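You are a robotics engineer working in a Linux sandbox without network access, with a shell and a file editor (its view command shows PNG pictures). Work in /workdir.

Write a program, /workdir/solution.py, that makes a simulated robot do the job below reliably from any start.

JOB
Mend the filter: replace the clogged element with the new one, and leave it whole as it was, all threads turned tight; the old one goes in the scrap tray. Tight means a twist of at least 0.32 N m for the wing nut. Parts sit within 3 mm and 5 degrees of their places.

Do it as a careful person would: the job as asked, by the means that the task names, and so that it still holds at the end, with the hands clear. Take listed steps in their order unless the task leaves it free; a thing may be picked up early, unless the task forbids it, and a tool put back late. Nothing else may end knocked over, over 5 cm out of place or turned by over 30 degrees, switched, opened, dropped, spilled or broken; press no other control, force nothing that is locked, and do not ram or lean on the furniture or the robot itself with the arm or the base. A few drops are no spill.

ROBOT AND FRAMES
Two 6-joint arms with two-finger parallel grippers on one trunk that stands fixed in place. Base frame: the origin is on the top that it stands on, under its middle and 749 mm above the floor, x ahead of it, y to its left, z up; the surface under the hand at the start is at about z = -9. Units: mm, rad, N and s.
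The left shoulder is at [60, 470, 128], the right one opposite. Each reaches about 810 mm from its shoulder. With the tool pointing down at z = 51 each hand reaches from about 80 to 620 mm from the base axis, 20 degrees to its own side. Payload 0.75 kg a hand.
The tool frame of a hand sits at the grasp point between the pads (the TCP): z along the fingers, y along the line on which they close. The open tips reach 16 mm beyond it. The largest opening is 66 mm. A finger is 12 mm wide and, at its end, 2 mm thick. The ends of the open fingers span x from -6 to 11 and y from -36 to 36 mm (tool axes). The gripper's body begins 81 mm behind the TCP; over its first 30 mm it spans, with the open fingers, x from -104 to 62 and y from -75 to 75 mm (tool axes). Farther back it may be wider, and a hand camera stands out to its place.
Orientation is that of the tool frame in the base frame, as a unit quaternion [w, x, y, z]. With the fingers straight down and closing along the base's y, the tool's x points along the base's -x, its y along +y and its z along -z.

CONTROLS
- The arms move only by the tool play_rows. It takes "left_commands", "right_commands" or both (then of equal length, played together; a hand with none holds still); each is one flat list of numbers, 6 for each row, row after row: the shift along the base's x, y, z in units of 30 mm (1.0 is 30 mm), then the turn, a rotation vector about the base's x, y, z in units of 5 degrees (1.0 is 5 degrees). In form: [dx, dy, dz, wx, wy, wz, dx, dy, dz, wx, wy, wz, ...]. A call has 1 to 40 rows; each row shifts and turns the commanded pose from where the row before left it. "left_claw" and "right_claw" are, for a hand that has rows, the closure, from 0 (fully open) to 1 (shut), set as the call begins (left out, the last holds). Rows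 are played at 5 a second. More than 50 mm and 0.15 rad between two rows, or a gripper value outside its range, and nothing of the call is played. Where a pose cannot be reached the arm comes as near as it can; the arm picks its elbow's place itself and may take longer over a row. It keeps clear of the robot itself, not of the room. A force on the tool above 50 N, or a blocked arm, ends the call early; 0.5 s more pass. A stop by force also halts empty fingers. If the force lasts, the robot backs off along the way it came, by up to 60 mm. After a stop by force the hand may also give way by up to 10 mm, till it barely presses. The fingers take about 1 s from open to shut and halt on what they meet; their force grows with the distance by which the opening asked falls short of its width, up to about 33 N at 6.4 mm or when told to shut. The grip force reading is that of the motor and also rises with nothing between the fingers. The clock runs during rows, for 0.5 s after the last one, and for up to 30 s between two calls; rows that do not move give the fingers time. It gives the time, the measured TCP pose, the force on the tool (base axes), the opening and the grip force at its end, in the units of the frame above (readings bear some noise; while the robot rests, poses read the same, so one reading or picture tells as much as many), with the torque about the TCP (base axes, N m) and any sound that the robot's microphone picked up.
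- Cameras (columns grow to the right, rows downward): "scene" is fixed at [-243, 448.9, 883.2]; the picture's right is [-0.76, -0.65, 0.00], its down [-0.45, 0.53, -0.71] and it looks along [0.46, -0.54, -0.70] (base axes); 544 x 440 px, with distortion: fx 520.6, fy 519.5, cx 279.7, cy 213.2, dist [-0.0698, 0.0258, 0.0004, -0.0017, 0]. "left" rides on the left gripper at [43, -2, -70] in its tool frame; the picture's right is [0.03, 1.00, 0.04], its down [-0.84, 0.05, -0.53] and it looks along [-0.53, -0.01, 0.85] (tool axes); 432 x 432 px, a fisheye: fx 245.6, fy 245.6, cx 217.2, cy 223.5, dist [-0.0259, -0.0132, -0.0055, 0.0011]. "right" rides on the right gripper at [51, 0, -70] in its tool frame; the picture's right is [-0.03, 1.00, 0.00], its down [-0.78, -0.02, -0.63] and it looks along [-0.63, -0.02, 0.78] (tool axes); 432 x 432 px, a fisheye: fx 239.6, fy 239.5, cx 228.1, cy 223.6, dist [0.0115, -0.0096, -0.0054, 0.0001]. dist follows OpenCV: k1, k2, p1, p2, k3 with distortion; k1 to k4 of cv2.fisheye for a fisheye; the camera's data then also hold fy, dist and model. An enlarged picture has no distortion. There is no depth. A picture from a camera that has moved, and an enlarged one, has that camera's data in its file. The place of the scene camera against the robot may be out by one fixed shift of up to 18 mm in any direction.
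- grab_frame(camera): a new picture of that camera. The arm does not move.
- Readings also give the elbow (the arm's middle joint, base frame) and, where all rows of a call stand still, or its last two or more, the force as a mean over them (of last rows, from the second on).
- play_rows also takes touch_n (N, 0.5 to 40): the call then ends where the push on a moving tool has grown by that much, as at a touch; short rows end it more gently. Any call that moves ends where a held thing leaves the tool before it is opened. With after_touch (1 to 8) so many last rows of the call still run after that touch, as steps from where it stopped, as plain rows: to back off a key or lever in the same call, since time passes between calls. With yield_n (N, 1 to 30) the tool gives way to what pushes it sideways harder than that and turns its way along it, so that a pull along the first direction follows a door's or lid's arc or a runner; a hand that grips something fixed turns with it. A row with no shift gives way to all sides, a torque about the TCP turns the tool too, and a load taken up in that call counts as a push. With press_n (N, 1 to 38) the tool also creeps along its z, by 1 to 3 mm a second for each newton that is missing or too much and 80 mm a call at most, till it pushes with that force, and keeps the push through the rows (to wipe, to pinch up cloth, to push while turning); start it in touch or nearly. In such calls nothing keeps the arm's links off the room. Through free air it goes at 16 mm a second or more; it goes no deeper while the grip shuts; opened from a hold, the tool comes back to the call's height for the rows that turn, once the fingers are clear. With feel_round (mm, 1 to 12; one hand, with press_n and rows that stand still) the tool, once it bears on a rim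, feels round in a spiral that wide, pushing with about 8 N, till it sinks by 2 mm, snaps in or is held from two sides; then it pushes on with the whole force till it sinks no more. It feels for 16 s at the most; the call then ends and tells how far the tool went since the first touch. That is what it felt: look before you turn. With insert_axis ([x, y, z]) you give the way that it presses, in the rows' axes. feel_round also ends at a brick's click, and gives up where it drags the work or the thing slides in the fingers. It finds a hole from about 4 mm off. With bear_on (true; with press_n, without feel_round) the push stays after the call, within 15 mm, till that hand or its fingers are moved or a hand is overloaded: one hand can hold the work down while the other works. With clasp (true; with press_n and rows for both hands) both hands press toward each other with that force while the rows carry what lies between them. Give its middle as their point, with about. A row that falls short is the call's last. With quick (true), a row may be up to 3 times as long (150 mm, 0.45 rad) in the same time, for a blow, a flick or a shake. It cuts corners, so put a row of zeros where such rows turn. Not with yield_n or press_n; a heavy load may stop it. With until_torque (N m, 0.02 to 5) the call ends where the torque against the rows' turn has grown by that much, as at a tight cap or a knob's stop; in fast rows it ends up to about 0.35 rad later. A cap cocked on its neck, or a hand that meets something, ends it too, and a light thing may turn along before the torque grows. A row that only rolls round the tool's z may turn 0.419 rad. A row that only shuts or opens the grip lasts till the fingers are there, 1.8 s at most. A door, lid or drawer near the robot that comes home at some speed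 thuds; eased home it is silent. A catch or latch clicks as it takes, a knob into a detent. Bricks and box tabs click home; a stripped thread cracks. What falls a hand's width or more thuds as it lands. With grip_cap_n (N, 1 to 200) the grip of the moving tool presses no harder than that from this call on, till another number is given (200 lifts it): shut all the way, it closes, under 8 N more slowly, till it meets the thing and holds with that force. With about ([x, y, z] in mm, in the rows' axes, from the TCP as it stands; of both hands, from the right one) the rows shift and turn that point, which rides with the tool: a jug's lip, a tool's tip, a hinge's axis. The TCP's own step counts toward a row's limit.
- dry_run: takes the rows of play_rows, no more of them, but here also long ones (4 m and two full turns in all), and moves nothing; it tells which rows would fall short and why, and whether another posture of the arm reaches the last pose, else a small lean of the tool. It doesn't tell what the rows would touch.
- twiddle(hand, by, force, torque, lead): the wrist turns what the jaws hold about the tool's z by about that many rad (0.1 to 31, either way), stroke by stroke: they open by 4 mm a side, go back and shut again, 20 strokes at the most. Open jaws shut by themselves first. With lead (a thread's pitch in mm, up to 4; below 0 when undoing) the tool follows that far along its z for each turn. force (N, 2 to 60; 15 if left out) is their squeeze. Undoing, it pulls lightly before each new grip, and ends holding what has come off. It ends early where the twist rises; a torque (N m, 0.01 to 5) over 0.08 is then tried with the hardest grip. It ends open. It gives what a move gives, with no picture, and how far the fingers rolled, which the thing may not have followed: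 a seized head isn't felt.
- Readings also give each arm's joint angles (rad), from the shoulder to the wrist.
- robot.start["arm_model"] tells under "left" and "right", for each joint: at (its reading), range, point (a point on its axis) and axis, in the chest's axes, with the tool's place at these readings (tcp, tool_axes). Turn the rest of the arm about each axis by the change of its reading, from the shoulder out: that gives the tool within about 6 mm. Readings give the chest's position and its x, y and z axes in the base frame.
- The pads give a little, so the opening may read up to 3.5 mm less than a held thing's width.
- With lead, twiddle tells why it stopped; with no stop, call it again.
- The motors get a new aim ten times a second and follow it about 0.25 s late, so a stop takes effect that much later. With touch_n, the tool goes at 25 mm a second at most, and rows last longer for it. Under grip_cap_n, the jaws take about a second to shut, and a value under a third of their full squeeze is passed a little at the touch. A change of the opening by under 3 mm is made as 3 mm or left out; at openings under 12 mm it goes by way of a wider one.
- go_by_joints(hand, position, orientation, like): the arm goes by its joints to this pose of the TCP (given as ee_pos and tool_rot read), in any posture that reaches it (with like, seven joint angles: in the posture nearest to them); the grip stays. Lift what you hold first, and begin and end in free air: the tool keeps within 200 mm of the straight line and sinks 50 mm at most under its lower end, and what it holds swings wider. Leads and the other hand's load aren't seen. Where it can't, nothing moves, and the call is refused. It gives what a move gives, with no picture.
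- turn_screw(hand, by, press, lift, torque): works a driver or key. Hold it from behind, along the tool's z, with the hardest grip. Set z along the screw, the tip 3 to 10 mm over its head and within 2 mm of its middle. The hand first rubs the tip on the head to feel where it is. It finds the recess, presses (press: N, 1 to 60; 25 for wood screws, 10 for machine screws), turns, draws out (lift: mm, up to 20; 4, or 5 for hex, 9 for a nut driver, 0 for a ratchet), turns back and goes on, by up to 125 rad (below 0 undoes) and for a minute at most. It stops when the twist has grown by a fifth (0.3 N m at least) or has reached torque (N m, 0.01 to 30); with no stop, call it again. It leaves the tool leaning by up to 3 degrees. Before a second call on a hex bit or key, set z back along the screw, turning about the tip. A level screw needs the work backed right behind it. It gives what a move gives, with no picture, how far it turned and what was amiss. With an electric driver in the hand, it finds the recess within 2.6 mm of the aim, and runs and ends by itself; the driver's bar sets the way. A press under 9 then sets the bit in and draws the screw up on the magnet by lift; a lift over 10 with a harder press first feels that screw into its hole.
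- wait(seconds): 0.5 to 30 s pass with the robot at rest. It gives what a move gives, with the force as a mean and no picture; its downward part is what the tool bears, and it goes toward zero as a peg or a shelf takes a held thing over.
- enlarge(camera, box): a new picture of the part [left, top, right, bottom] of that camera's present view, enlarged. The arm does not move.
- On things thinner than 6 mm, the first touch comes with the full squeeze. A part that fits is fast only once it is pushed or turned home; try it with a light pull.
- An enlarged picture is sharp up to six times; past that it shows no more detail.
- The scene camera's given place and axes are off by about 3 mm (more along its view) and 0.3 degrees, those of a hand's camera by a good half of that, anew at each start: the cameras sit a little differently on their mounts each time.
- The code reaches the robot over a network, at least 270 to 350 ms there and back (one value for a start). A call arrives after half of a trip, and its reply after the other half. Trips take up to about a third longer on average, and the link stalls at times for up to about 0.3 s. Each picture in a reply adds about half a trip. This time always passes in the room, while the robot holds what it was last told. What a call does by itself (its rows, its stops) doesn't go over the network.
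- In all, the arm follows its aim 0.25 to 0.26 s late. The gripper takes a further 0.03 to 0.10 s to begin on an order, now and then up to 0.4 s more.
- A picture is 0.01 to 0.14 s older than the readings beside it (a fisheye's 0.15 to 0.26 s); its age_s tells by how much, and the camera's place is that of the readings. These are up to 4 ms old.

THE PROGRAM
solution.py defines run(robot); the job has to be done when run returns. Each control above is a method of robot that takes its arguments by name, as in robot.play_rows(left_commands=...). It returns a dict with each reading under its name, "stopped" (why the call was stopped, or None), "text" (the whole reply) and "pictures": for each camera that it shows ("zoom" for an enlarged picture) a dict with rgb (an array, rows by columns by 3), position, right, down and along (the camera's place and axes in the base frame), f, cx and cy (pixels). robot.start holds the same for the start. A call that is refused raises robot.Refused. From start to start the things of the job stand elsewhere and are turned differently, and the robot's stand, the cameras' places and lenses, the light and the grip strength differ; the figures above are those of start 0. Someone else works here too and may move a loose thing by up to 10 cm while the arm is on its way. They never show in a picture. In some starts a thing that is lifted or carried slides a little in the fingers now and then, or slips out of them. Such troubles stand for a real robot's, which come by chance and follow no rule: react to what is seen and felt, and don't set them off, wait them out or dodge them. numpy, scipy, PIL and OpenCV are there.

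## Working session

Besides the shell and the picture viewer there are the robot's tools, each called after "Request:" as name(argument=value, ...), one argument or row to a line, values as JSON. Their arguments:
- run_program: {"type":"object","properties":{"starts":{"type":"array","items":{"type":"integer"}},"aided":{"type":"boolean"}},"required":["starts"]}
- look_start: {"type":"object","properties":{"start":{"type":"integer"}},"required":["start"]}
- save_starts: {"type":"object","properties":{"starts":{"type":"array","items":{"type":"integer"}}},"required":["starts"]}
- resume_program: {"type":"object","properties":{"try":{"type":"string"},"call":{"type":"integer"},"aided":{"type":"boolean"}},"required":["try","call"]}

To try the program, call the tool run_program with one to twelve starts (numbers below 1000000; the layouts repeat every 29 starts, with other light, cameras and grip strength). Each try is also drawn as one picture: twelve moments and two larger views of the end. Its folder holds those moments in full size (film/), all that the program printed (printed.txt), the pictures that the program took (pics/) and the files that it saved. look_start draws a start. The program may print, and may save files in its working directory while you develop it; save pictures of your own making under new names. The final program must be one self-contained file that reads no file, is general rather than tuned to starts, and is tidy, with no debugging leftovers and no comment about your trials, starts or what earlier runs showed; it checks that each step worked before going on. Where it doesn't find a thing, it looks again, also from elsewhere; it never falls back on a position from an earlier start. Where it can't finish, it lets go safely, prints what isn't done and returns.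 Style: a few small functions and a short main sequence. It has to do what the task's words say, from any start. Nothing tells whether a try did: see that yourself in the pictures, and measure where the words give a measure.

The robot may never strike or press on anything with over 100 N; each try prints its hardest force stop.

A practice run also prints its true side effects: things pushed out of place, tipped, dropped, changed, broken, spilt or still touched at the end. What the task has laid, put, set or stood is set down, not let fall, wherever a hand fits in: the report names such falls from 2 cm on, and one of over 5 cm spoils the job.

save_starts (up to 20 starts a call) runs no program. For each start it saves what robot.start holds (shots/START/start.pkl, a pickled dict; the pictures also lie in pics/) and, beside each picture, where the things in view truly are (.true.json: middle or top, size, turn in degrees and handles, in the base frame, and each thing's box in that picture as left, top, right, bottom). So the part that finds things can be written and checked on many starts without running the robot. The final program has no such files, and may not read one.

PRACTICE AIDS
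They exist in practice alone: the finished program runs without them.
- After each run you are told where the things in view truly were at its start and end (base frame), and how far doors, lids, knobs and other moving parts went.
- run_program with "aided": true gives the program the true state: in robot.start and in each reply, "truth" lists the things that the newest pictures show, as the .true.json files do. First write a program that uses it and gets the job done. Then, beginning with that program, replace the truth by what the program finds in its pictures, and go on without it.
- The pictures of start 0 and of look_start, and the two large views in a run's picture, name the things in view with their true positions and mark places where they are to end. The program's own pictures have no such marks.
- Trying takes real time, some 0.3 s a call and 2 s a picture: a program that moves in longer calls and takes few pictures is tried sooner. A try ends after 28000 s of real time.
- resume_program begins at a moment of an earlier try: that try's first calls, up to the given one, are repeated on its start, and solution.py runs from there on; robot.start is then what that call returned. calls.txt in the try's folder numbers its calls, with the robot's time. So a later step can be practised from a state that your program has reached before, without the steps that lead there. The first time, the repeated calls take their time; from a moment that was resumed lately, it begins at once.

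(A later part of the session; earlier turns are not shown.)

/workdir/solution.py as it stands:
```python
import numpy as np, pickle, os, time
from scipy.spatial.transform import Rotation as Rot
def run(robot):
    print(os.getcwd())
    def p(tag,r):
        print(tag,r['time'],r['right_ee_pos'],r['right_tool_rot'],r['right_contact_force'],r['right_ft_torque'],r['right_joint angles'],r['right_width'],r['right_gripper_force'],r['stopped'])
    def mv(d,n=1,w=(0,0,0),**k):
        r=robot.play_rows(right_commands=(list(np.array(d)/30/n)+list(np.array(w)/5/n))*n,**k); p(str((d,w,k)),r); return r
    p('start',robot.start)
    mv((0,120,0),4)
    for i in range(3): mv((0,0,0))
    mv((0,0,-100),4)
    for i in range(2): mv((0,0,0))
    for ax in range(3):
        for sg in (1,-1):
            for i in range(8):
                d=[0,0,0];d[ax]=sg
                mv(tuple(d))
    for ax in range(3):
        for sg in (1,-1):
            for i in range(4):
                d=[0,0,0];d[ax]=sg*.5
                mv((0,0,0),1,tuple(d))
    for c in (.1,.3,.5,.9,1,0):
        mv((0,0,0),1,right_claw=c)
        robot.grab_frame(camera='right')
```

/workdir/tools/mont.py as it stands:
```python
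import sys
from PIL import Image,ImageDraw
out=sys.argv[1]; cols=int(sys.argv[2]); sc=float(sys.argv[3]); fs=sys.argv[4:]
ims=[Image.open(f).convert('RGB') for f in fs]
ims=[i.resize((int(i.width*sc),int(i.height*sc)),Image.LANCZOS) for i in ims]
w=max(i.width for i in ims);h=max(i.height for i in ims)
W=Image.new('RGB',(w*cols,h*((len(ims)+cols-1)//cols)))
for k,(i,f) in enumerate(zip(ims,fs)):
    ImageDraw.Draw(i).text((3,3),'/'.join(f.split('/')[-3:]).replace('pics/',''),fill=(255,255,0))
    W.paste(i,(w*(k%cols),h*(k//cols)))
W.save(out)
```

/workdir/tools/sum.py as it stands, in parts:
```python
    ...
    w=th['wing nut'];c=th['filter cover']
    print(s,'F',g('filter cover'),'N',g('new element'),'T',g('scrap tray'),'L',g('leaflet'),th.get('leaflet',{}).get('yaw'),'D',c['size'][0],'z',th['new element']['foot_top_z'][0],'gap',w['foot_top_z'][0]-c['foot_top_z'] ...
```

```bash
cd /workdir; mkdir -p dev; cat > dev/lib0.py <<'E'
import numpy as np, pickle, os, time
from scipy.spatial.transform import Rotation as Rot
DOWN=np.diag([-1.,1,-1])
def Rz(a): return Rot.from_rotvec([0,0,a]).as_matrix()
def rv(v): return Rot.from_rotvec(v).as_matrix()
def vr(R): return Rot.from_matrix(R).as_rotvec()
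def pose(R,p):
    T=np.eye(4);T[:3,:3]=R;T[:3,3]=p;return T
def fk(model,q,chest=(0,0,128.)):
    T=pose(np.eye(3),chest)
    for a,p,at,x in zip(model['axis'],model['point'],model['at'],q):
        R=rv(np.array(a)*(x-at)); T=T@pose(R,p-R@p)
    return T@pose(Rot.from_matrix(np.array(model['tool_axes']).T).as_matrix(),model['tcp'])
def readpose(r,side):
    w,x,y,z=r[side+'_tool_rot']
    return pose(Rot.from_quat([x,y,z,w]).as_matrix(),r[side+'_ee_pos'])
class Arm:
    def __init__(s,robot,side):
        s.robot=robot;s.side=side;s.r=robot.start;s.cmd=readpose(s.r,side)
        s.model=robot.start.get('arm_model',{}).get(side)
    @property
    def T(s): return readpose(s.r,s.side)
    @property
    def q(s): return np.array(s.r[s.side+'_joint angles'])
    def play(s,Ts,claw=None,**k):
        rows=[]
        for T in Ts:
            rows+=list((T[:3,3]-s.cmd[:3,3])/30)+list(np.degrees(vr(T[:3,:3]@s.cmd[:3,:3].T))/5); s.cmd=T.copy()
        if claw is not None:k[s.side+'_claw']=claw
        for i in range(0,len(rows),240):
            s.r=s.robot.play_rows(**{s.side+'_commands':[float(x) for x in rows[i:i+240]]},**k)
        return s.r
    def line(s,T,v=25,w=.14):
        d=T[:3,3]-s.cmd[:3,3];a=vr(T[:3,:3]@s.cmd[:3,:3].T)
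        n=int(max(1,np.ceil(np.linalg.norm(d)/v),np.ceil(np.linalg.norm(a)/w)))
        return [pose(rv(a*i/n)@s.cmd[:3,:3],s.cmd[:3,3]+d*i/n) for i in range(1,n+1)]
    def go(s,T,v=25,hold=0,**k): return s.play(s.line(T,v)+[T]*hold,**k)
    def show(s,tag=''):
        r=s.r;d=s.side
        e=s.T[:3,3]-s.cmd[:3,3];a=np.degrees(vr(s.T[:3,:3]@s.cmd[:3,:3].T))
        print(tag,r['time'],'p',r[d+'_ee_pos'],'e',e.round(1),a.round(2),'F',r[d+'_contact_force'],r[d+'_ft_torque'],'w',r[d+'_width'],r[d+'_gripper_force'],r['stopped'] or '', r.get('sound',''))
E
cat > dev/e1.py <<'E'
def run(robot):
    A=Arm(robot,'right');log=[]
    A.go(pose(DOWN,[290,-160,240]),hold=3)
    q0=A.q
    for j in (0,1,3,4,5,6):
        out=[]
        for d in (.04,0,-.04,0):
            q=q0.copy();q[j]+=d
            A.go(fk(A.model,q),hold=5); out.append(A.q-q)
        print(j,(np.array(out)*1000).round().astype(int).tolist())
    rng=np.random.default_rng(0)
    W=np.array([5,8,0,8,15,15,15])*1e-3
    for name,amps in dict(none=[0,0],fast=[2,-1.8,1.6,-1.4,1.2,-1,.8,-.6,.4,0],slow=np.repeat([1.5,-1.3,1.1,-.9,.7,-.5,0],2),fast3=[3,-2.7,2.4,-2.1,1.8,-1.5,1.2,-.9,.6,0]).items():
        for i in range(6):
            q=q0+rng.normal(0,.03,7)*[1,1,0,1,1,1,1]
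            A.play(A.line(fk(A.model,q))+[fk(A.model,q+W*a*[1,1,1,-1,1,1,1]) for a in amps]);A.show(name+str(((A.q-q)*1000).round().astype(int)))
    F=np.array([311,-165,0.])
    for i in range(40):
        yaw=rng.uniform(-1.2,2.2) if i>=20 else 0
        p=F+[rng.uniform(-50,20),rng.uniform(-50,50),rng.uniform(200,290)]
        R=rv(rng.normal(0,.06,3))@Rz(yaw)@DOWN
        if i<8: # hysteresis
            A.go(pose(R,p)); p=F+[0,0,210];R=DOWN
        A.go(pose(R,p),hold=4)
        g=robot.grab_frame(camera='right')
        z=robot.enlarge(camera='right',box=[138,40,318,220])
        log.append(dict(r=A.r,pic=g['pictures']['right'],zoom=z['pictures']['zoom'],truth=g['truth']))
    pickle.dump(dict(start=robot.start,log=log),open('log.pkl','wb'))
E
cat dev/lib0.py dev/e1.py > solution.py; pip list 2>/dev/null | head -40
```

```text
(no output)
```

Request:
run_program(
  starts=[0],
  aided=true,
)

```text
start 0: the program ran to its end; ended at 278 s after 177 calls; force stops 0; side effects: none; picture: runs/005_start0/film.png
truly, at the start (base frame, mm): new element middle [213.0, -194.0, 21.0], turned -160.0 degrees; sight ring middle [311.0, -165.0, 104.0], turned -86.0 degrees; filter cover middle [311.0, -165.0, 125.0], turned -86.0 degrees; wing nut middle [311.0, -165.0, 148.0], turned 155.0 degrees; clogged element middle [311.0, -165.0, 59.0], turned -86.0 degrees; scrap tray top [182.0, 94.0, -5.0], turned -56.0 degrees; diesel filter box middle [606.0, 526.0, 26.0], turned -118.0 degrees
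truly, at the end (base frame, mm): new element middle [213.0, -194.0, 21.0], turned -160.0 degrees; sight ring middle [311.0, -165.0, 104.0], turned -86.0 degrees; filter cover middle [311.0, -165.0, 125.0], turned -86.0 degrees; wing nut middle [311.0, -165.0, 148.0], turned 155.0 degrees; clogged element middle [311.0, -165.0, 59.0], turned -86.0 degrees; scrap tray top [182.0, 94.0, -5.0], turned -56.0 degrees; leaflet middle [513.0, 5.0, 125.0], turned -84.0 degrees; scrap tray middle [182.0, 94.0, 8.0], turned -56.0 degrees; diesel filter box middle [606.0, 526.0, 26.0], turned -118.0 degrees
 e [-1.5  0.2 -6.6] [-0.84  0.13  0.04] F [1.1, 3.5, -2.1] [0.04, -0.11, -0.01] w 66.0 0.0  
fast[ 6  3  0 13 -6 -2  4] 70.2 p [291.9, -152.6, 230.4] e [-2.  -0.9 -5. ] [-0.85  0.29  0.15] F [-1.1, -1.1, -1.0] [-0.13, 0.02, -0.05] w 66.0 0.0  
fast[ 5  5  0 10 -3 -5  3] 73.5 p [277.8, -171.5, 215.5] e [-1.4  0.1 -4.8] [-0.58  0.17  0.15] F [2.4, 3.3, 0.8] [0.05, -0.12, -0.04] w 66.0 0.0  
fast[ 5 -4  0 14 -1 -5  4] 76.7 p [284.4, -146.2, 232.4] e [-2.6 -0.4 -3. ] [-0.32  0.18 -0.01] F [-2.5, -2.2, -1.8] [0.02, -0.13, -0.11] w 66.0 0.1  
fast[ 5  6  0 12 -3 -5  5] 79.8 p [282.0, -158.2, 229.7] e [-1.4  0.1 -5.6] [-0.73  0.21  0.06] F [0.0, 1.2, -2.0] [0.08, -0.14, -0.07] w 66.0 0.0  
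slow[ 3  0  0 14 -5 -9  2] 83.8 p [292.6, -188.0, 215.9] e [-0.8 -0.5 -4.1] [-0.41 -0.02  0.11] F [2.6, 2.0, -0.6] [0.13, 0.03, 0.11] w 66.0 0.0  
slow[ 7  2  0  9 -8 -5  7] 87.8 p [265.1, -152.4, 236.5] e [-1.1  0.4 -3.8] [-0.51 -0.15  0.03] F [1.7, 3.9, 0.8] [-0.14, 0.03, 0.01] w 66.0 0.0  
slow[ 3  0  0  9 -5 -5  2] 91.9 p [297.7, -176.8, 242.0] e [-1.  -0.3 -2.6] [-0.42 -0.05  0.2 ] F [0.1, -0.7, -0.8] [0.12, 0.03, 0.04] w 66.0 0.0  
slow[ 3  3  0 11 -8 -4  4] 95.9 p [305.5, -161.4, 262.5] e [-0.2  0.  -4.2] [-0.68 -0.   -0.04] F [1.3, 0.4, -0.5] [0.14, -0.02, 0.03] w 66.0 0.0  
slow[  2   3   0   9  -8 -12   1] 100.0 p [283.1, -158.2, 238.2] e [ 0.7  0.4 -3.9] [-0.3  -0.4   0.08] F [3.0, 3.8, 2.5] [0.03, -0.15, 0.04] w 66.0 0.0  
slow[ 5  2  0 11 -4 -5 -2] 103.8 p [284.5, -158.4, 224.4] e [-1.5 -0.2 -3.5] [-0.44  0.11  0.38] F [-0.6, -0.3, -1.3] [0.09, -0.15, -0.04] w 66.0 0.0  
fast3[ 5  9  0  7 -4 -5  1] 107.0 p [308.3, -172.3, 238.2] e [-0.6  1.4 -5.7] [-0.66  0.25  0.14] F [1.9, 3.8, 2.0] [-0.03, 0.13, -0.02] w 66.0 0.0  
fast3[ 5  5  0  9 -5  1  5] 110.3 p [271.5, -146.2, 220.0] e [-2.1 -0.4 -5.2] [-0.91  0.27  0.13] F [-1.1, -0.6, -1.6] [-0.04, -0.03, -0.03] w 66.0 0.1  
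fast3[ 6  6  0  9 -1  4  3] 113.3 p [281.6, -158.9, 224.8] e [-2.7  0.1 -4.4] [-0.81  0.45  0.08] F [0.5, 0.4, -1.0] [-0.08, 0.05, -0.12] w 66.0 0.1  
fast3[ 5  6  0  9 -1 -1 -1] 116.4 p [289.3, -160.1, 244.4] e [-1.8  0.8 -5.1] [-0.72  0.52  0.27] F [-1.7, -2.7, -3.6] [0.05, -0.13, -0.02] w 66.0 0.0  
fast3[ 5  5  0  9 -2 -3  2] 119.4 p [298.1, -159.4, 251.9] e [-1.6  0.7 -4.7] [-0.59  0.2   0.22] F [-1.0, -0.2, -0.7] [0.05, -0.1, -0.04] w 66.0 0.1  
fast3[ 4  4  0  7 -2  0  1] 122.6 p [281.9, -176.4, 223.6] e [-1.7 -0.6 -3.9] [-0.65  0.33  0.19] F [-0.4, 0.9, -0.7] [-0.01, 0.09, 0.01] w 66.0 0.1
```

```bash
cd /workdir; d=$(ls -d runs/*|tail -1); head -20 $d/printed.txt | sed 's/, /,/g; s/None//; s/{}//; s/66.0 0.1//; s/p \[[^]]*\]//; s/  */ /g'; ls $d/pics/*.png | sed -n '4,7p;50,53p' | xargs python3 tools/mont.py v/m.png 4 1
```

```text
0 [[0,0,0,7,-3,-5,1],[7,0,0,9,-5,-5,1],[9,-2,0,9,-5,-2,3],[-3,0,0,9,-1,-2,3]]
1 [[0,-9,0,9,-3,-2,3],[0,15,0,9,-5,0,3],[0,14,0,7,-5,0,3],[0,-11,0,9,-3,-5,3]]
3 [[0,-7,0,6,-3,-5,3],[0,-5,0,13,-5,-4,3],[0,-4,0,19,-5,-4,3],[0,-4,0,6,-5,-5,3]]
4 [[0,-4,0,7,-8,-4,3],[0,-4,0,7,-1,-7,3],[0,-2,0,7,0,0,3],[0,-2,0,7,-10,-7,3]]
5 [[0,-2,0,7,-5,-7,3],[0,-2,0,7,-5,0,3],[0,-2,0,7,-5,0,3],[0,-2,0,7,-3,-9,3]]
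6 [[0,-2,0,7,-5,-7,-4],[0,-2,0,9,-5,-7,12],[0,-2,0,9,-7,-7,15],[0,-2,0,9,-5,-5,-2]]
none[-2 2 0 6 -5 -4 -3] 53.2 e [ 1. -1.2 -2.4] [-0.4 -0. 0.19] F [0.7,-1.1,-0.5] [0.12,0.03,0.14] w 
none[-2 14 0 16 -6 -2 8] 54.9 e [ 1.3 -2.1 -10.8] [-1.59 0.78 -0.7 ] F [2.2,1.5,-2.2] [-0.15,0.02,-0.08] w 66.0 0.0 
none[ 6 11 0 8 -5 -7 2] 56.5 e [-0.4 1.3 -6.4] [-0.81 0.27 0.2 ] F [3.8,6.5,1.3] [0.07,-0.16,-0.08] w 
none[-3 9 0 10 -3 -8 12] 58.1 e [ 1.7 -0.4 -6.2] [-0.6 0.27 -0.79] F [4.4,5.6,4.1] [-0.15,0.01,-0.09] w 66.0 0.0 
none[ 5 -11 0 24 0 -9 -3] 59.6 e [-3.4 -1.6 -3.2] [-0.13 0.02 0.43] F [-5.1,-7.0,-4.3] [0.14,0.0,0.11] w 66.0 0.0 
none[-2 9 0 10 -6 -6 -5] 61.0 e [ 2.2 -1. -6.3] [-0.78 0.08 0.25] F [5.9,6.4,3.6] [-0.17,-0.06,0.1] w 66.0 0.0 
fast[ 5 -1 0 11 -5 -5 5] 64.1 e [-1.5 -0.9 -3.5] [-0.58 -0.11 -0.02] F [-2.2,-2.0,-1.6] [-0.09,-0.05,-0.07] w 66.0 0.0 
fast[ 6 6 0 14 -6 -6 5] 67.1 e [-1.5 0.2 -6.6] [-0.84 0.13 0.04] F [1.1,3.5,-2.1] [0.04,-0.11,-0.01] w 66.0 0.0 
fast[ 6 3 0 13 -6 -2 4] 70.2 e [-2. -0.9 -5. ] [-0.85 0.29 0.15] F [-1.1,-1.1,-1.0] [-0.13,0.02,-0.05] w 66.0 0.0 
fast[ 5 5 0 10 -3 -5 3] 73.5 e [-1.4 0.1 -4.8] [-0.58 0.17 0.15] F [2.4,3.3,0.8] [0.05,-0.12,-0.04] w 66.0 0.0 
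fast[ 5 -4 0 14 -1 -5 4] 76.7 e [-2.6 -0.4 -3. ] [-0.32 0.18 -0.01] F [-2.5,-2.2,-1.8] [0.02,-0.13,-0.11] w 
fast[ 5 6 0 12 -3 -5 5] 79.8 e [-1.4 0.1 -5.6] [-0.73 0.21 0.06] F [0.0,1.2,-2.0] [0.08,-0.14,-0.07] w 66.0 0.0 
slow[ 3 0 0 14 -5 -9 2] 83.8 e [-0.8 -0.5 -4.1] [-0.41 -0.02 0.11] F [2.6,2.0,-0.6] [0.13,0.03,0.11] w 66.0 0.0 
slow[ 7 2 0 9 -8 -5 7] 87.8 e [-1.1 0.4 -3.8] [-0.51 -0.15 0.03] F [1.7,3.9,0.8] [-0.14,0.03,0.01] w 66.0 0.0 
```

View /workdir/v/m.png

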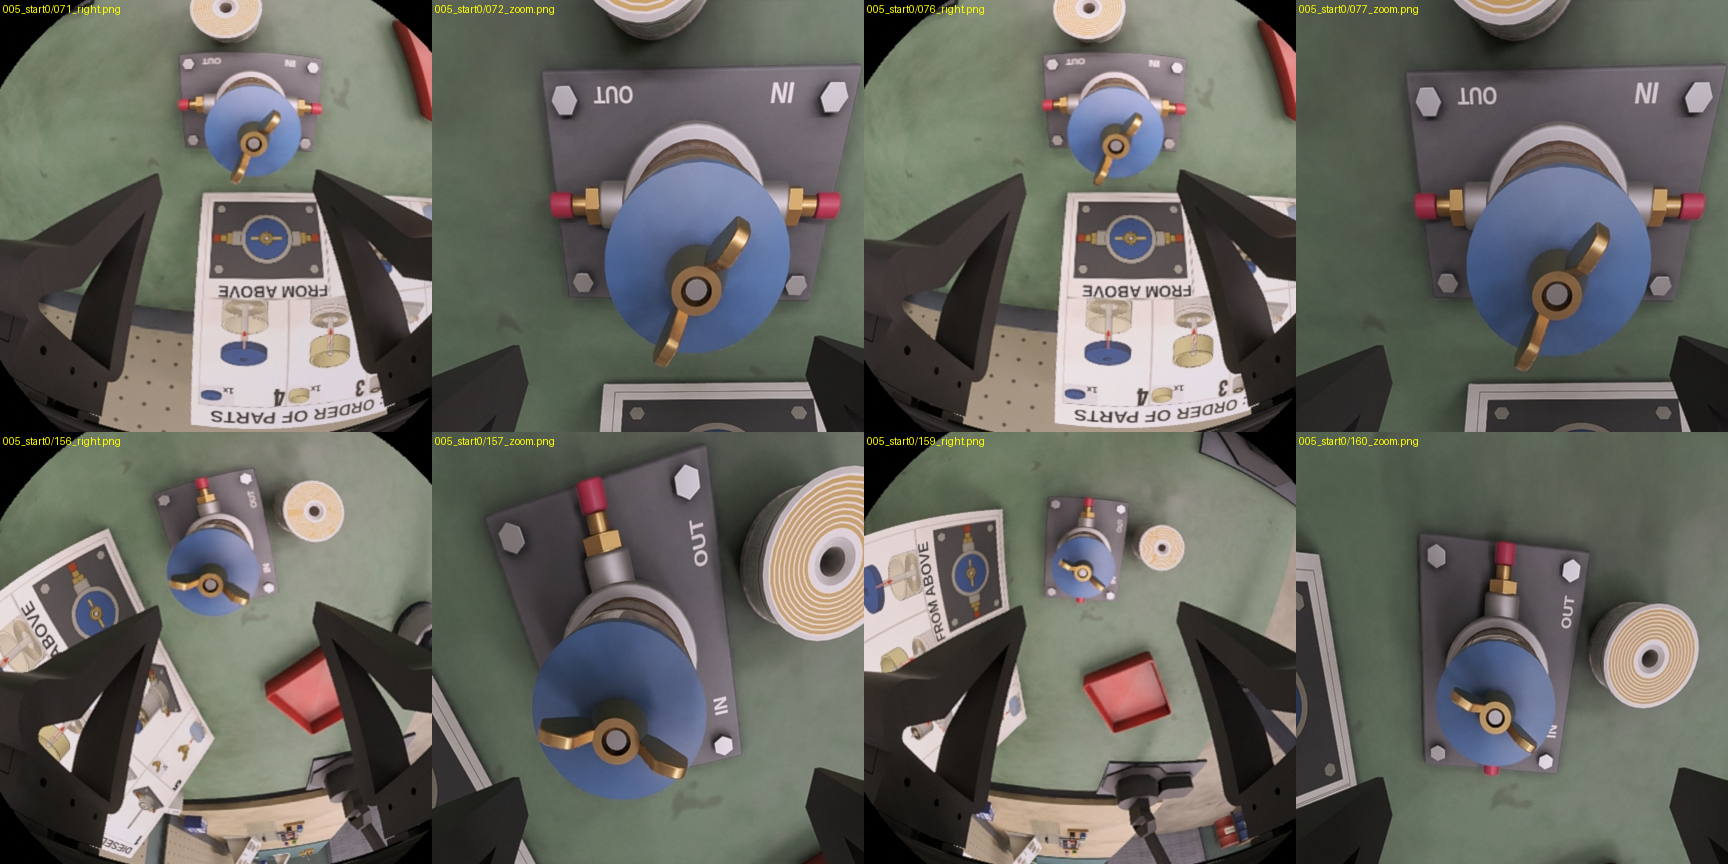

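```bash
cd /workdir; cat > tools/sfm.py <<'E'
import sys,pickle,cv2,numpy as np
sys.path.insert(0,'dev')
from lib0 import *
from scipy.optimize import least_squares
from scipy.sparse import lil_matrix
import scipy.sparse as sp, scipy.sparse.linalg as spl
def rays(pic,uv):
    xy=(uv-[pic['cx'],pic['cy']])/[pic['f'],pic['fy']]
    rd=np.linalg.norm(xy,axis=1);k=pic['dist'];t=rd.copy()
    for i in range(20): t=rd/(1+k[0]*t**2+k[1]*t**4+k[2]*t**6+k[3]*t**8)
    return np.c_[xy/rd[:,None]*np.sin(t)[:,None],np.cos(t)]
def campose(p): return pose(Rot.from_matrix(np.c_[p['right'],p['down'],p['along']]).as_matrix(),p['position'])
def sfm(pics):
    G=np.array([cv2.cvtColor(p['rgb'],cv2.COLOR_RGB2GRAY) for p in pics])
    mask=cv2.erode((np.percentile(G,80,axis=0)>85).astype(np.uint8),np.ones((13,13)))
    sift=cv2.SIFT_create(1500,contrastThreshold=.02,enable_precise_upscale=True)
    K=[];D=[]
    for g,p in zip(G,pics):
        k,d=sift.detectAndCompute(g,mask);K.append(rays(p,np.array([x.pt for x in k])));D.append(d)
    C=[campose(p) for p in pics];n=len(pics)
    par={}
    def find(a):
        while par.setdefault(a,a)!=a: par[a]=par[par[a]];a=par[a]
        return a
    bf=cv2.BFMatcher()
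    for i in range(n):
        for j in range(i):
            m=[a for a,b in bf.knnMatch(D[i],D[j],k=2) if a.distance<.65*b.distance]
            if len(m)<15: continue
            a=K[i][[x.queryIdx for x in m]];b=K[j][[x.trainIdx for x in m]]
            E,inl=cv2.findEssentialMat(a[:,:2]/a[:,2:],b[:,:2]/b[:,2:],np.eye(3),cv2.RANSAC,.999,.004)
            if inl is None or inl.sum()<12: continue
            for x,ok in zip(m,inl.ravel()):
                if ok: par[find((i,x.queryIdx))]=find((j,x.trainIdx))
    tr={}
    for a in list(par): tr.setdefault(find(a),[]).append(a)
    tr=[t for t in tr.values() if len(t)>=4 and len({i for i,_ in t})==len(t)]
    X=[];obs=[]
    for t in tr:
        A=np.zeros((3,3));b=np.zeros(3);ds=[]
        for i,k in t:
            d=C[i][:3,:3]@K[i][k];P=np.eye(3)-np.outer(d,d);A+=P;b+=P@C[i][:3,3];ds.append(d)
        if np.linalg.eigvalsh(A)[0]/len(t)<.04**2: continue
        x=np.linalg.solve(A,b)
        if min(d@(x-C[i][:3,3])/np.linalg.norm(x-C[i][:3,3]) for d,(i,k) in zip(ds,t))<np.cos(.05): continue
        obs+=[(i,len(X),*K[i][k]) for i,k in t];X.append(x)
    X=np.array(X);obs=np.array(obs);ci=obs[:,0].astype(int);pi=obs[:,1].astype(int);d=obs[:,2:]
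    R=np.array([c[:3,:3] for c in C]);P=np.array([c[:3,3] for c in C]);P0=P.copy()
    for it in range(40):
        v=X[pi]-P[ci];L=np.linalg.norm(v,axis=1);u=v/L[:,None];w=np.einsum('nij,nj->ni',R[ci],d)
        r=(u-w)*240;e=np.linalg.norm(r,axis=1);sc=max(.4,5*.8**it);wt=1/np.sqrt(1+(e/sc)**2)
        JX=(np.eye(3)-u[:,:,None]*u[:,None])/L[:,None,None]*240
        JR=np.cross(np.eye(3)[None],w[:,None]).transpose(0,2,1)*-240
        J=np.concatenate([JR,-JX,JX],2)*wt[:,None,None]
        cols=np.c_[ci[:,None]*6+np.arange(6),6*n+pi[:,None]*3+np.arange(3)]
        m=len(r)
        J=sp.csr_matrix((J.ravel(),(np.repeat(np.arange(3*m),9),np.repeat(cols,3,0).ravel())),shape=(3*m,6*n+3*len(X)))
        dg=np.r_[np.tile([1e-3]*3+[1e-3]*3,n),np.full(3*len(X),1e-5)]
        g=J.T@(r*wt[:,None]).ravel();g[:6*n]+=(np.c_[np.zeros((n,3)),P-P0]*1e-3).ravel()
        s=-spl.spsolve((J.T@J+sp.diags(dg)).tocsc(),g)
        c=s[:6*n].reshape(n,6);R=rv(c[:,:3])@R;P=P+c[:,3:];X=X+s[6*n:].reshape(-1,3)
    print('points',len(X),'obs',m,'median err',np.median(e),'per cam',np.bincount(ci[e<1],minlength=n))
    return [pose(r,p) for r,p in zip(R,P)],X,np.bincount(ci[e<1],minlength=n)
if __name__=='__main__':
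    for run in sys.argv[1:]:
        L=pickle.load(open(run+'/log.pkl','rb'))
        pickle.dump(sfm([l['pic'] for l in L['log']]),open(run+'/sfm.pkl','wb'))
E
time python3 tools/sfm.py runs/005_start0
cat > tools/fitkin.py <<'E'
import sys;sys.path.insert(0,'tools')
from sfm import *
np.set_printoptions(precision=2,suppress=True,linewidth=170)
run=sys.argv[1]
L=pickle.load(open(run+'/log.pkl','rb'));C,X,cnt=pickle.load(open(run+'/sfm.pkl','rb'))
M=L['start']['arm_model']['right'];log=L['log']
Q=np.array([l['r']['right_joint angles'] for l in log]);Cr=[campose(l['pic']) for l in log]
T=[readpose(l['r'],'right') for l in log]
print('fk-read',np.array([fk(M,q)[:3,3]-t[:3,3] for q,t in zip(Q,T)]).std(0),np.array([fk(M,q)[:3,3]-t[:3,3] for q,t in zip(Q,T)]).mean(0))
def diff(A,B): return np.r_[A[:3,3]-B[:3,3],np.degrees(vr(A[:3,:3]@B[:3,:3].T))]
ok=cnt>25
def world(x,c): return pose(rv(x[:3])@c[:3,:3],rv(x[:3])@c[:3,3]*(1+x[6])+x[3:6])
def res(x,mode,raw=False):
    out=[]
    for q,c,cr in zip(Q,C,Cr):
        dq=np.zeros(7)
        if mode>=1: dq[[1,3,4,5,6]]=x[7:12]
        p=fk(M,q+dq)@np.linalg.inv(fk(M,q))@cr
        if mode>=2: p=p@pose(rv(x[12:15]),x[15:18])
        out.append(diff(world(x,c),p))
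    out=np.array(out)
    return out if raw else np.r_[(out[ok]/[.3,.3,.3,.07,.07,.07]).ravel(),x[7:12]/.1,x[12:15]/.05,x[15:18]/3]
for mode in (0,1,2):
    s=least_squares(res,np.zeros(18),args=(mode,),loss='soft_l1');r=res(s.x,mode,True)
    print(mode,'rot',np.degrees(s.x[:3]),'scale',s.x[6].round(3),'dq',np.degrees(s.x[7:12]),'cam',np.degrees(s.x[12:15]),s.x[15:18],'rms',r[ok].std(0))
    Xw=X@rv(s.x[:3]).T*(1+s.x[6])+s.x[3:6]
if len(sys.argv)>2: print(r)
E
python3 tools/fitkin.py runs/005_start0 v
```

```text
points 787 obs 7386 median err 0.1869628945878864 per cam [246 229 254 258 281 231 269 252 258 256 172 194 245 203 228 233 208 234
 233 176  88 184 113 132 106  76 106  76 221  52 193 109 122 115 189 135
  74  42  49  44]
fk-read [0.23 0.24 0.27] [ 0.06 -0.04  0.05]
0 rot [1.65 0.34 0.66] scale -0.008 dq [0. 0. 0. 0. 0.] cam [0. 0. 0.] [0. 0. 0.] rms [2.07 2.35 1.28 0.28 0.24 0.35]
1 rot [-1.19 -0.07  5.06] scale 0.009 dq [-0.22 -0.44 -2.26  2.48 -4.64] cam [0. 0. 0.] [0. 0. 0.] rms [2.   1.1  0.28 0.12 0.08 0.05]
2 rot [-1.35 -0.26  4.44] scale 0.014 dq [-0.37 -0.7  -2.39  2.96 -5.83] cam [-0.17 -1.15  1.38] [-1.1   0.64 -1.2 ] rms [0.45 0.28 0.22 0.05 0.06 0.06]
[[ 0.16 -0.11 -0.12  0.01 -0.   -0.02]
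 [ 0.11 -0.19 -0.1   0.01  0.04  0.01]
 [ 0.12  0.17 -0.03 -0.    0.02 -0.02]
 [-0.14  0.11  0.12 -0.02  0.03  0.  ]
 [-0.16 -0.03  0.01 -0.01  0.01  0.01]
 [-0.02 -0.07  0.32 -0.    0.04  0.02]
 [ 0.12  0.02  0.11 -0.04  0.02 -0.01]
 [-0.03  0.    0.23 -0.02 -0.    0.  ]
 [ 0.3   0.14  0.18 -0.06  0.01 -0.02]
 [ 0.01 -0.02 -0.17  0.01  0.01 -0.  ]
 [ 0.44  0.55  0.09 -0.04 -0.   -0.02]
 [-0.22  0.56  0.1  -0.05 -0.01  0.02]
 [ 0.08  0.5  -0.   -0.03 -0.02 -0.06]
 [-0.23  0.13 -0.07 -0.03 -0.02 -0.04]
 [ 0.19  0.24 -0.09 -0.01 -0.01 -0.03]
 [ 0.18  0.13 -0.24 -0.06 -0.01 -0.03]
 [ 0.49  0.07  0.15 -0.04  0.07  0.03]
 [ 0.26  0.5   0.38 -0.04 -0.02 -0.03]
 [ 0.08 -0.02  0.13 -0.02  0.08  0.01]
 [-0.43 -0.11 -0.02 -0.04 -0.01  0.02]
 [-0.2   0.55 -0.09 -0.09  0.02 -0.07]
 [-0.11 -0.56  0.04  0.07 -0.    0.01]
 [ 0.16 -0.1   0.57  0.05  0.05 -0.03]
 [ 0.22 -0.07 -0.13  0.02  0.05  0.01]
 [-0.49 -0.36  0.24  0.08 -0.04 -0.01]
 [-0.04  0.42 -0.12 -0.05 -0.03 -0.07]
 [-0.   -0.12 -0.36  0.01 -0.01 -0.  ]
 [ 0.02 -0.37 -0.11  0.12 -0.01 -0.04]
 [ 0.29 -0.19 -0.09  0.01  0.01  0.03]
 [-0.54  0.35 -0.44  0.01 -0.16 -0.08]
 [-0.06  0.1  -0.26  0.04 -0.02  0.01]
 [ 0.   -0.18  0.02  0.03  0.03  0.01]
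 [ 0.31 -0.2  -0.03  0.05  0.05  0.03]
 [-0.02 -0.46  0.29  0.06 -0.01 -0.03]
 [ 0.03  0.01  0.3   0.02  0.04  0.03]
 [ 0.57 -0.05  0.25  0.03  0.14  0.05]
 [-0.3  -0.17 -0.2  -0.   -0.06 -0.01]
 [-0.66 -0.5  -0.43  0.07 -0.09  0.13]
 [-2.09  0.1   0.04  0.08 -0.25  0.2 ]
 [-1.   -0.19 -0.41  0.06 -0.11  0.17]]
real	0m21.168s
user	0m22.164s
sys	0m1.187s
```

```bash
cd /workdir; cat > tools/geo0.py <<'E'
import sys;sys.argv=['', 'runs/005_start0'];exec(open('tools/fitkin.py').read())
import glob
names=[f[-12:-9] for f in sorted(glob.glob(run+'/pics/*zoom.png'))]
W=[world(s.x,c) for c in C]
obs={'072':dict(bOn=(132,100),bIn=(402,97),bOf=(151,283),bIf=(364,285),cOn=(111,70),cIn=(429,65),cOf=(137,297),cIf=(376,300),stud=(264,289)),
'157':dict(bOn=(255,50),bOf=(80,106),bIn=(291,313),cOn=(274,14),cOf=(53,85),cIn=(310,323),stud=(184,308)),
'160':dict(bOn=(275,139),bOf=(140,124),bIf=(142,321),bIn=(250,330),cOn=(293,121),cOf=(124,102),cIf=(129,331),cIn=(260,342),stud=(199,286))}
P={}
for k in obs['072']:
    A=np.zeros((3,3));b=np.zeros(3)
    for n,o in obs.items():
        if k not in o: continue
        i=names.index(n);z=log[i]['zoom'];d=W[i][:3,:3]@[(o[k][0]-z['cx'])/z['f'],(o[k][1]-z['cy'])/z['f'],1];d/=np.linalg.norm(d)
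        Pm=np.eye(3)-np.outer(d,d);A+=Pm;b+=Pm@W[i][:3,3]
    P[k]=np.linalg.solve(A,b)
c=np.mean([P[k] for k in P if k[0]=='b'],0);ex=P['bOn']+P['bOf']-P['bIn']-P['bIf'];ey=P['bOf']+P['bIf']-P['bOn']-P['bIn']
ez=np.cross(ex,ey);R=Rot.from_matrix(np.array([v/np.linalg.norm(v) for v in (ex,ey,ez)]).T).as_matrix()
print(c,np.degrees(vr(R@Rz(np.radians(86)))))
for k in P: print(k,R.T@(P[k]-c)*58/61)
pickle.dump([np.linalg.inv(w)@pose(R,c) for w in W],open(run+'/init.pkl','wb'))
print({k:v for k,v in log[0]['zoom'].items() if k!='rgb'})
E
python3 tools/geo0.py
```

```text
fk-read [0.23 0.24 0.27] [ 0.06 -0.04  0.05]
0 rot [1.65 0.34 0.66] scale -0.008 dq [0. 0. 0. 0. 0.] cam [0. 0. 0.] [0. 0. 0.] rms [2.07 2.35 1.28 0.28 0.24 0.35]
1 rot [-1.19 -0.07  5.06] scale 0.009 dq [-0.22 -0.44 -2.26  2.48 -4.64] cam [0. 0. 0.] [0. 0. 0.] rms [2.   1.1  0.28 0.12 0.08 0.05]
2 rot [-1.35 -0.26  4.44] scale 0.014 dq [-0.37 -0.7  -2.39  2.96 -5.83] cam [-0.17 -1.15  1.38] [-1.1   0.64 -1.2 ] rms [0.45 0.28 0.22 0.05 0.06 0.06]
[ 307.86 -169.29   16.67] [ 2.04 -0.83 -0.96]
bOn [ 61.8  -42.56  -0.03]
bIn [-61.85 -42.04   0.03]
bOf [61.91 42.64  0.03]
bIf [-61.86  41.97  -0.03]
cOn [ 72.85 -53.97  -9.44]
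cIn [-72.07 -52.66  -3.91]
cOf [72.53 52.7  -3.68]
cIf [-72.52  53.08  -7.14]
stud [ -4.22   0.95 131.13]
{'position': array([ 261.7, -162.8,  273.4]), 'right': array([ 0.03,  1.  , -0.01]), 'down': array([ 0.78, -0.02,  0.62]), 'along': array([ 0.62, -0.03, -0.78]), 'f': 426.5, 'cx': 216.0, 'cy': 438.1, 'age_s': 0.218}
```

```bash
cd /workdir
python3 -c "
from PIL import Image
W=Image.new('RGB',(324*6,324*4))
for i in range(24): W.paste(Image.open(f'shots/{i+1}/pics/000_right.png').resize((324,324),Image.LANCZOS),(324*(i%6),324*(i//6)))
W.save('v/m.png')"; ls runs/004_start0/pics/*right.png | sed -n '3,7p' | xargs python3 tools/mont.py v/m2.png 3 1.3
```

```text
(no output)
```

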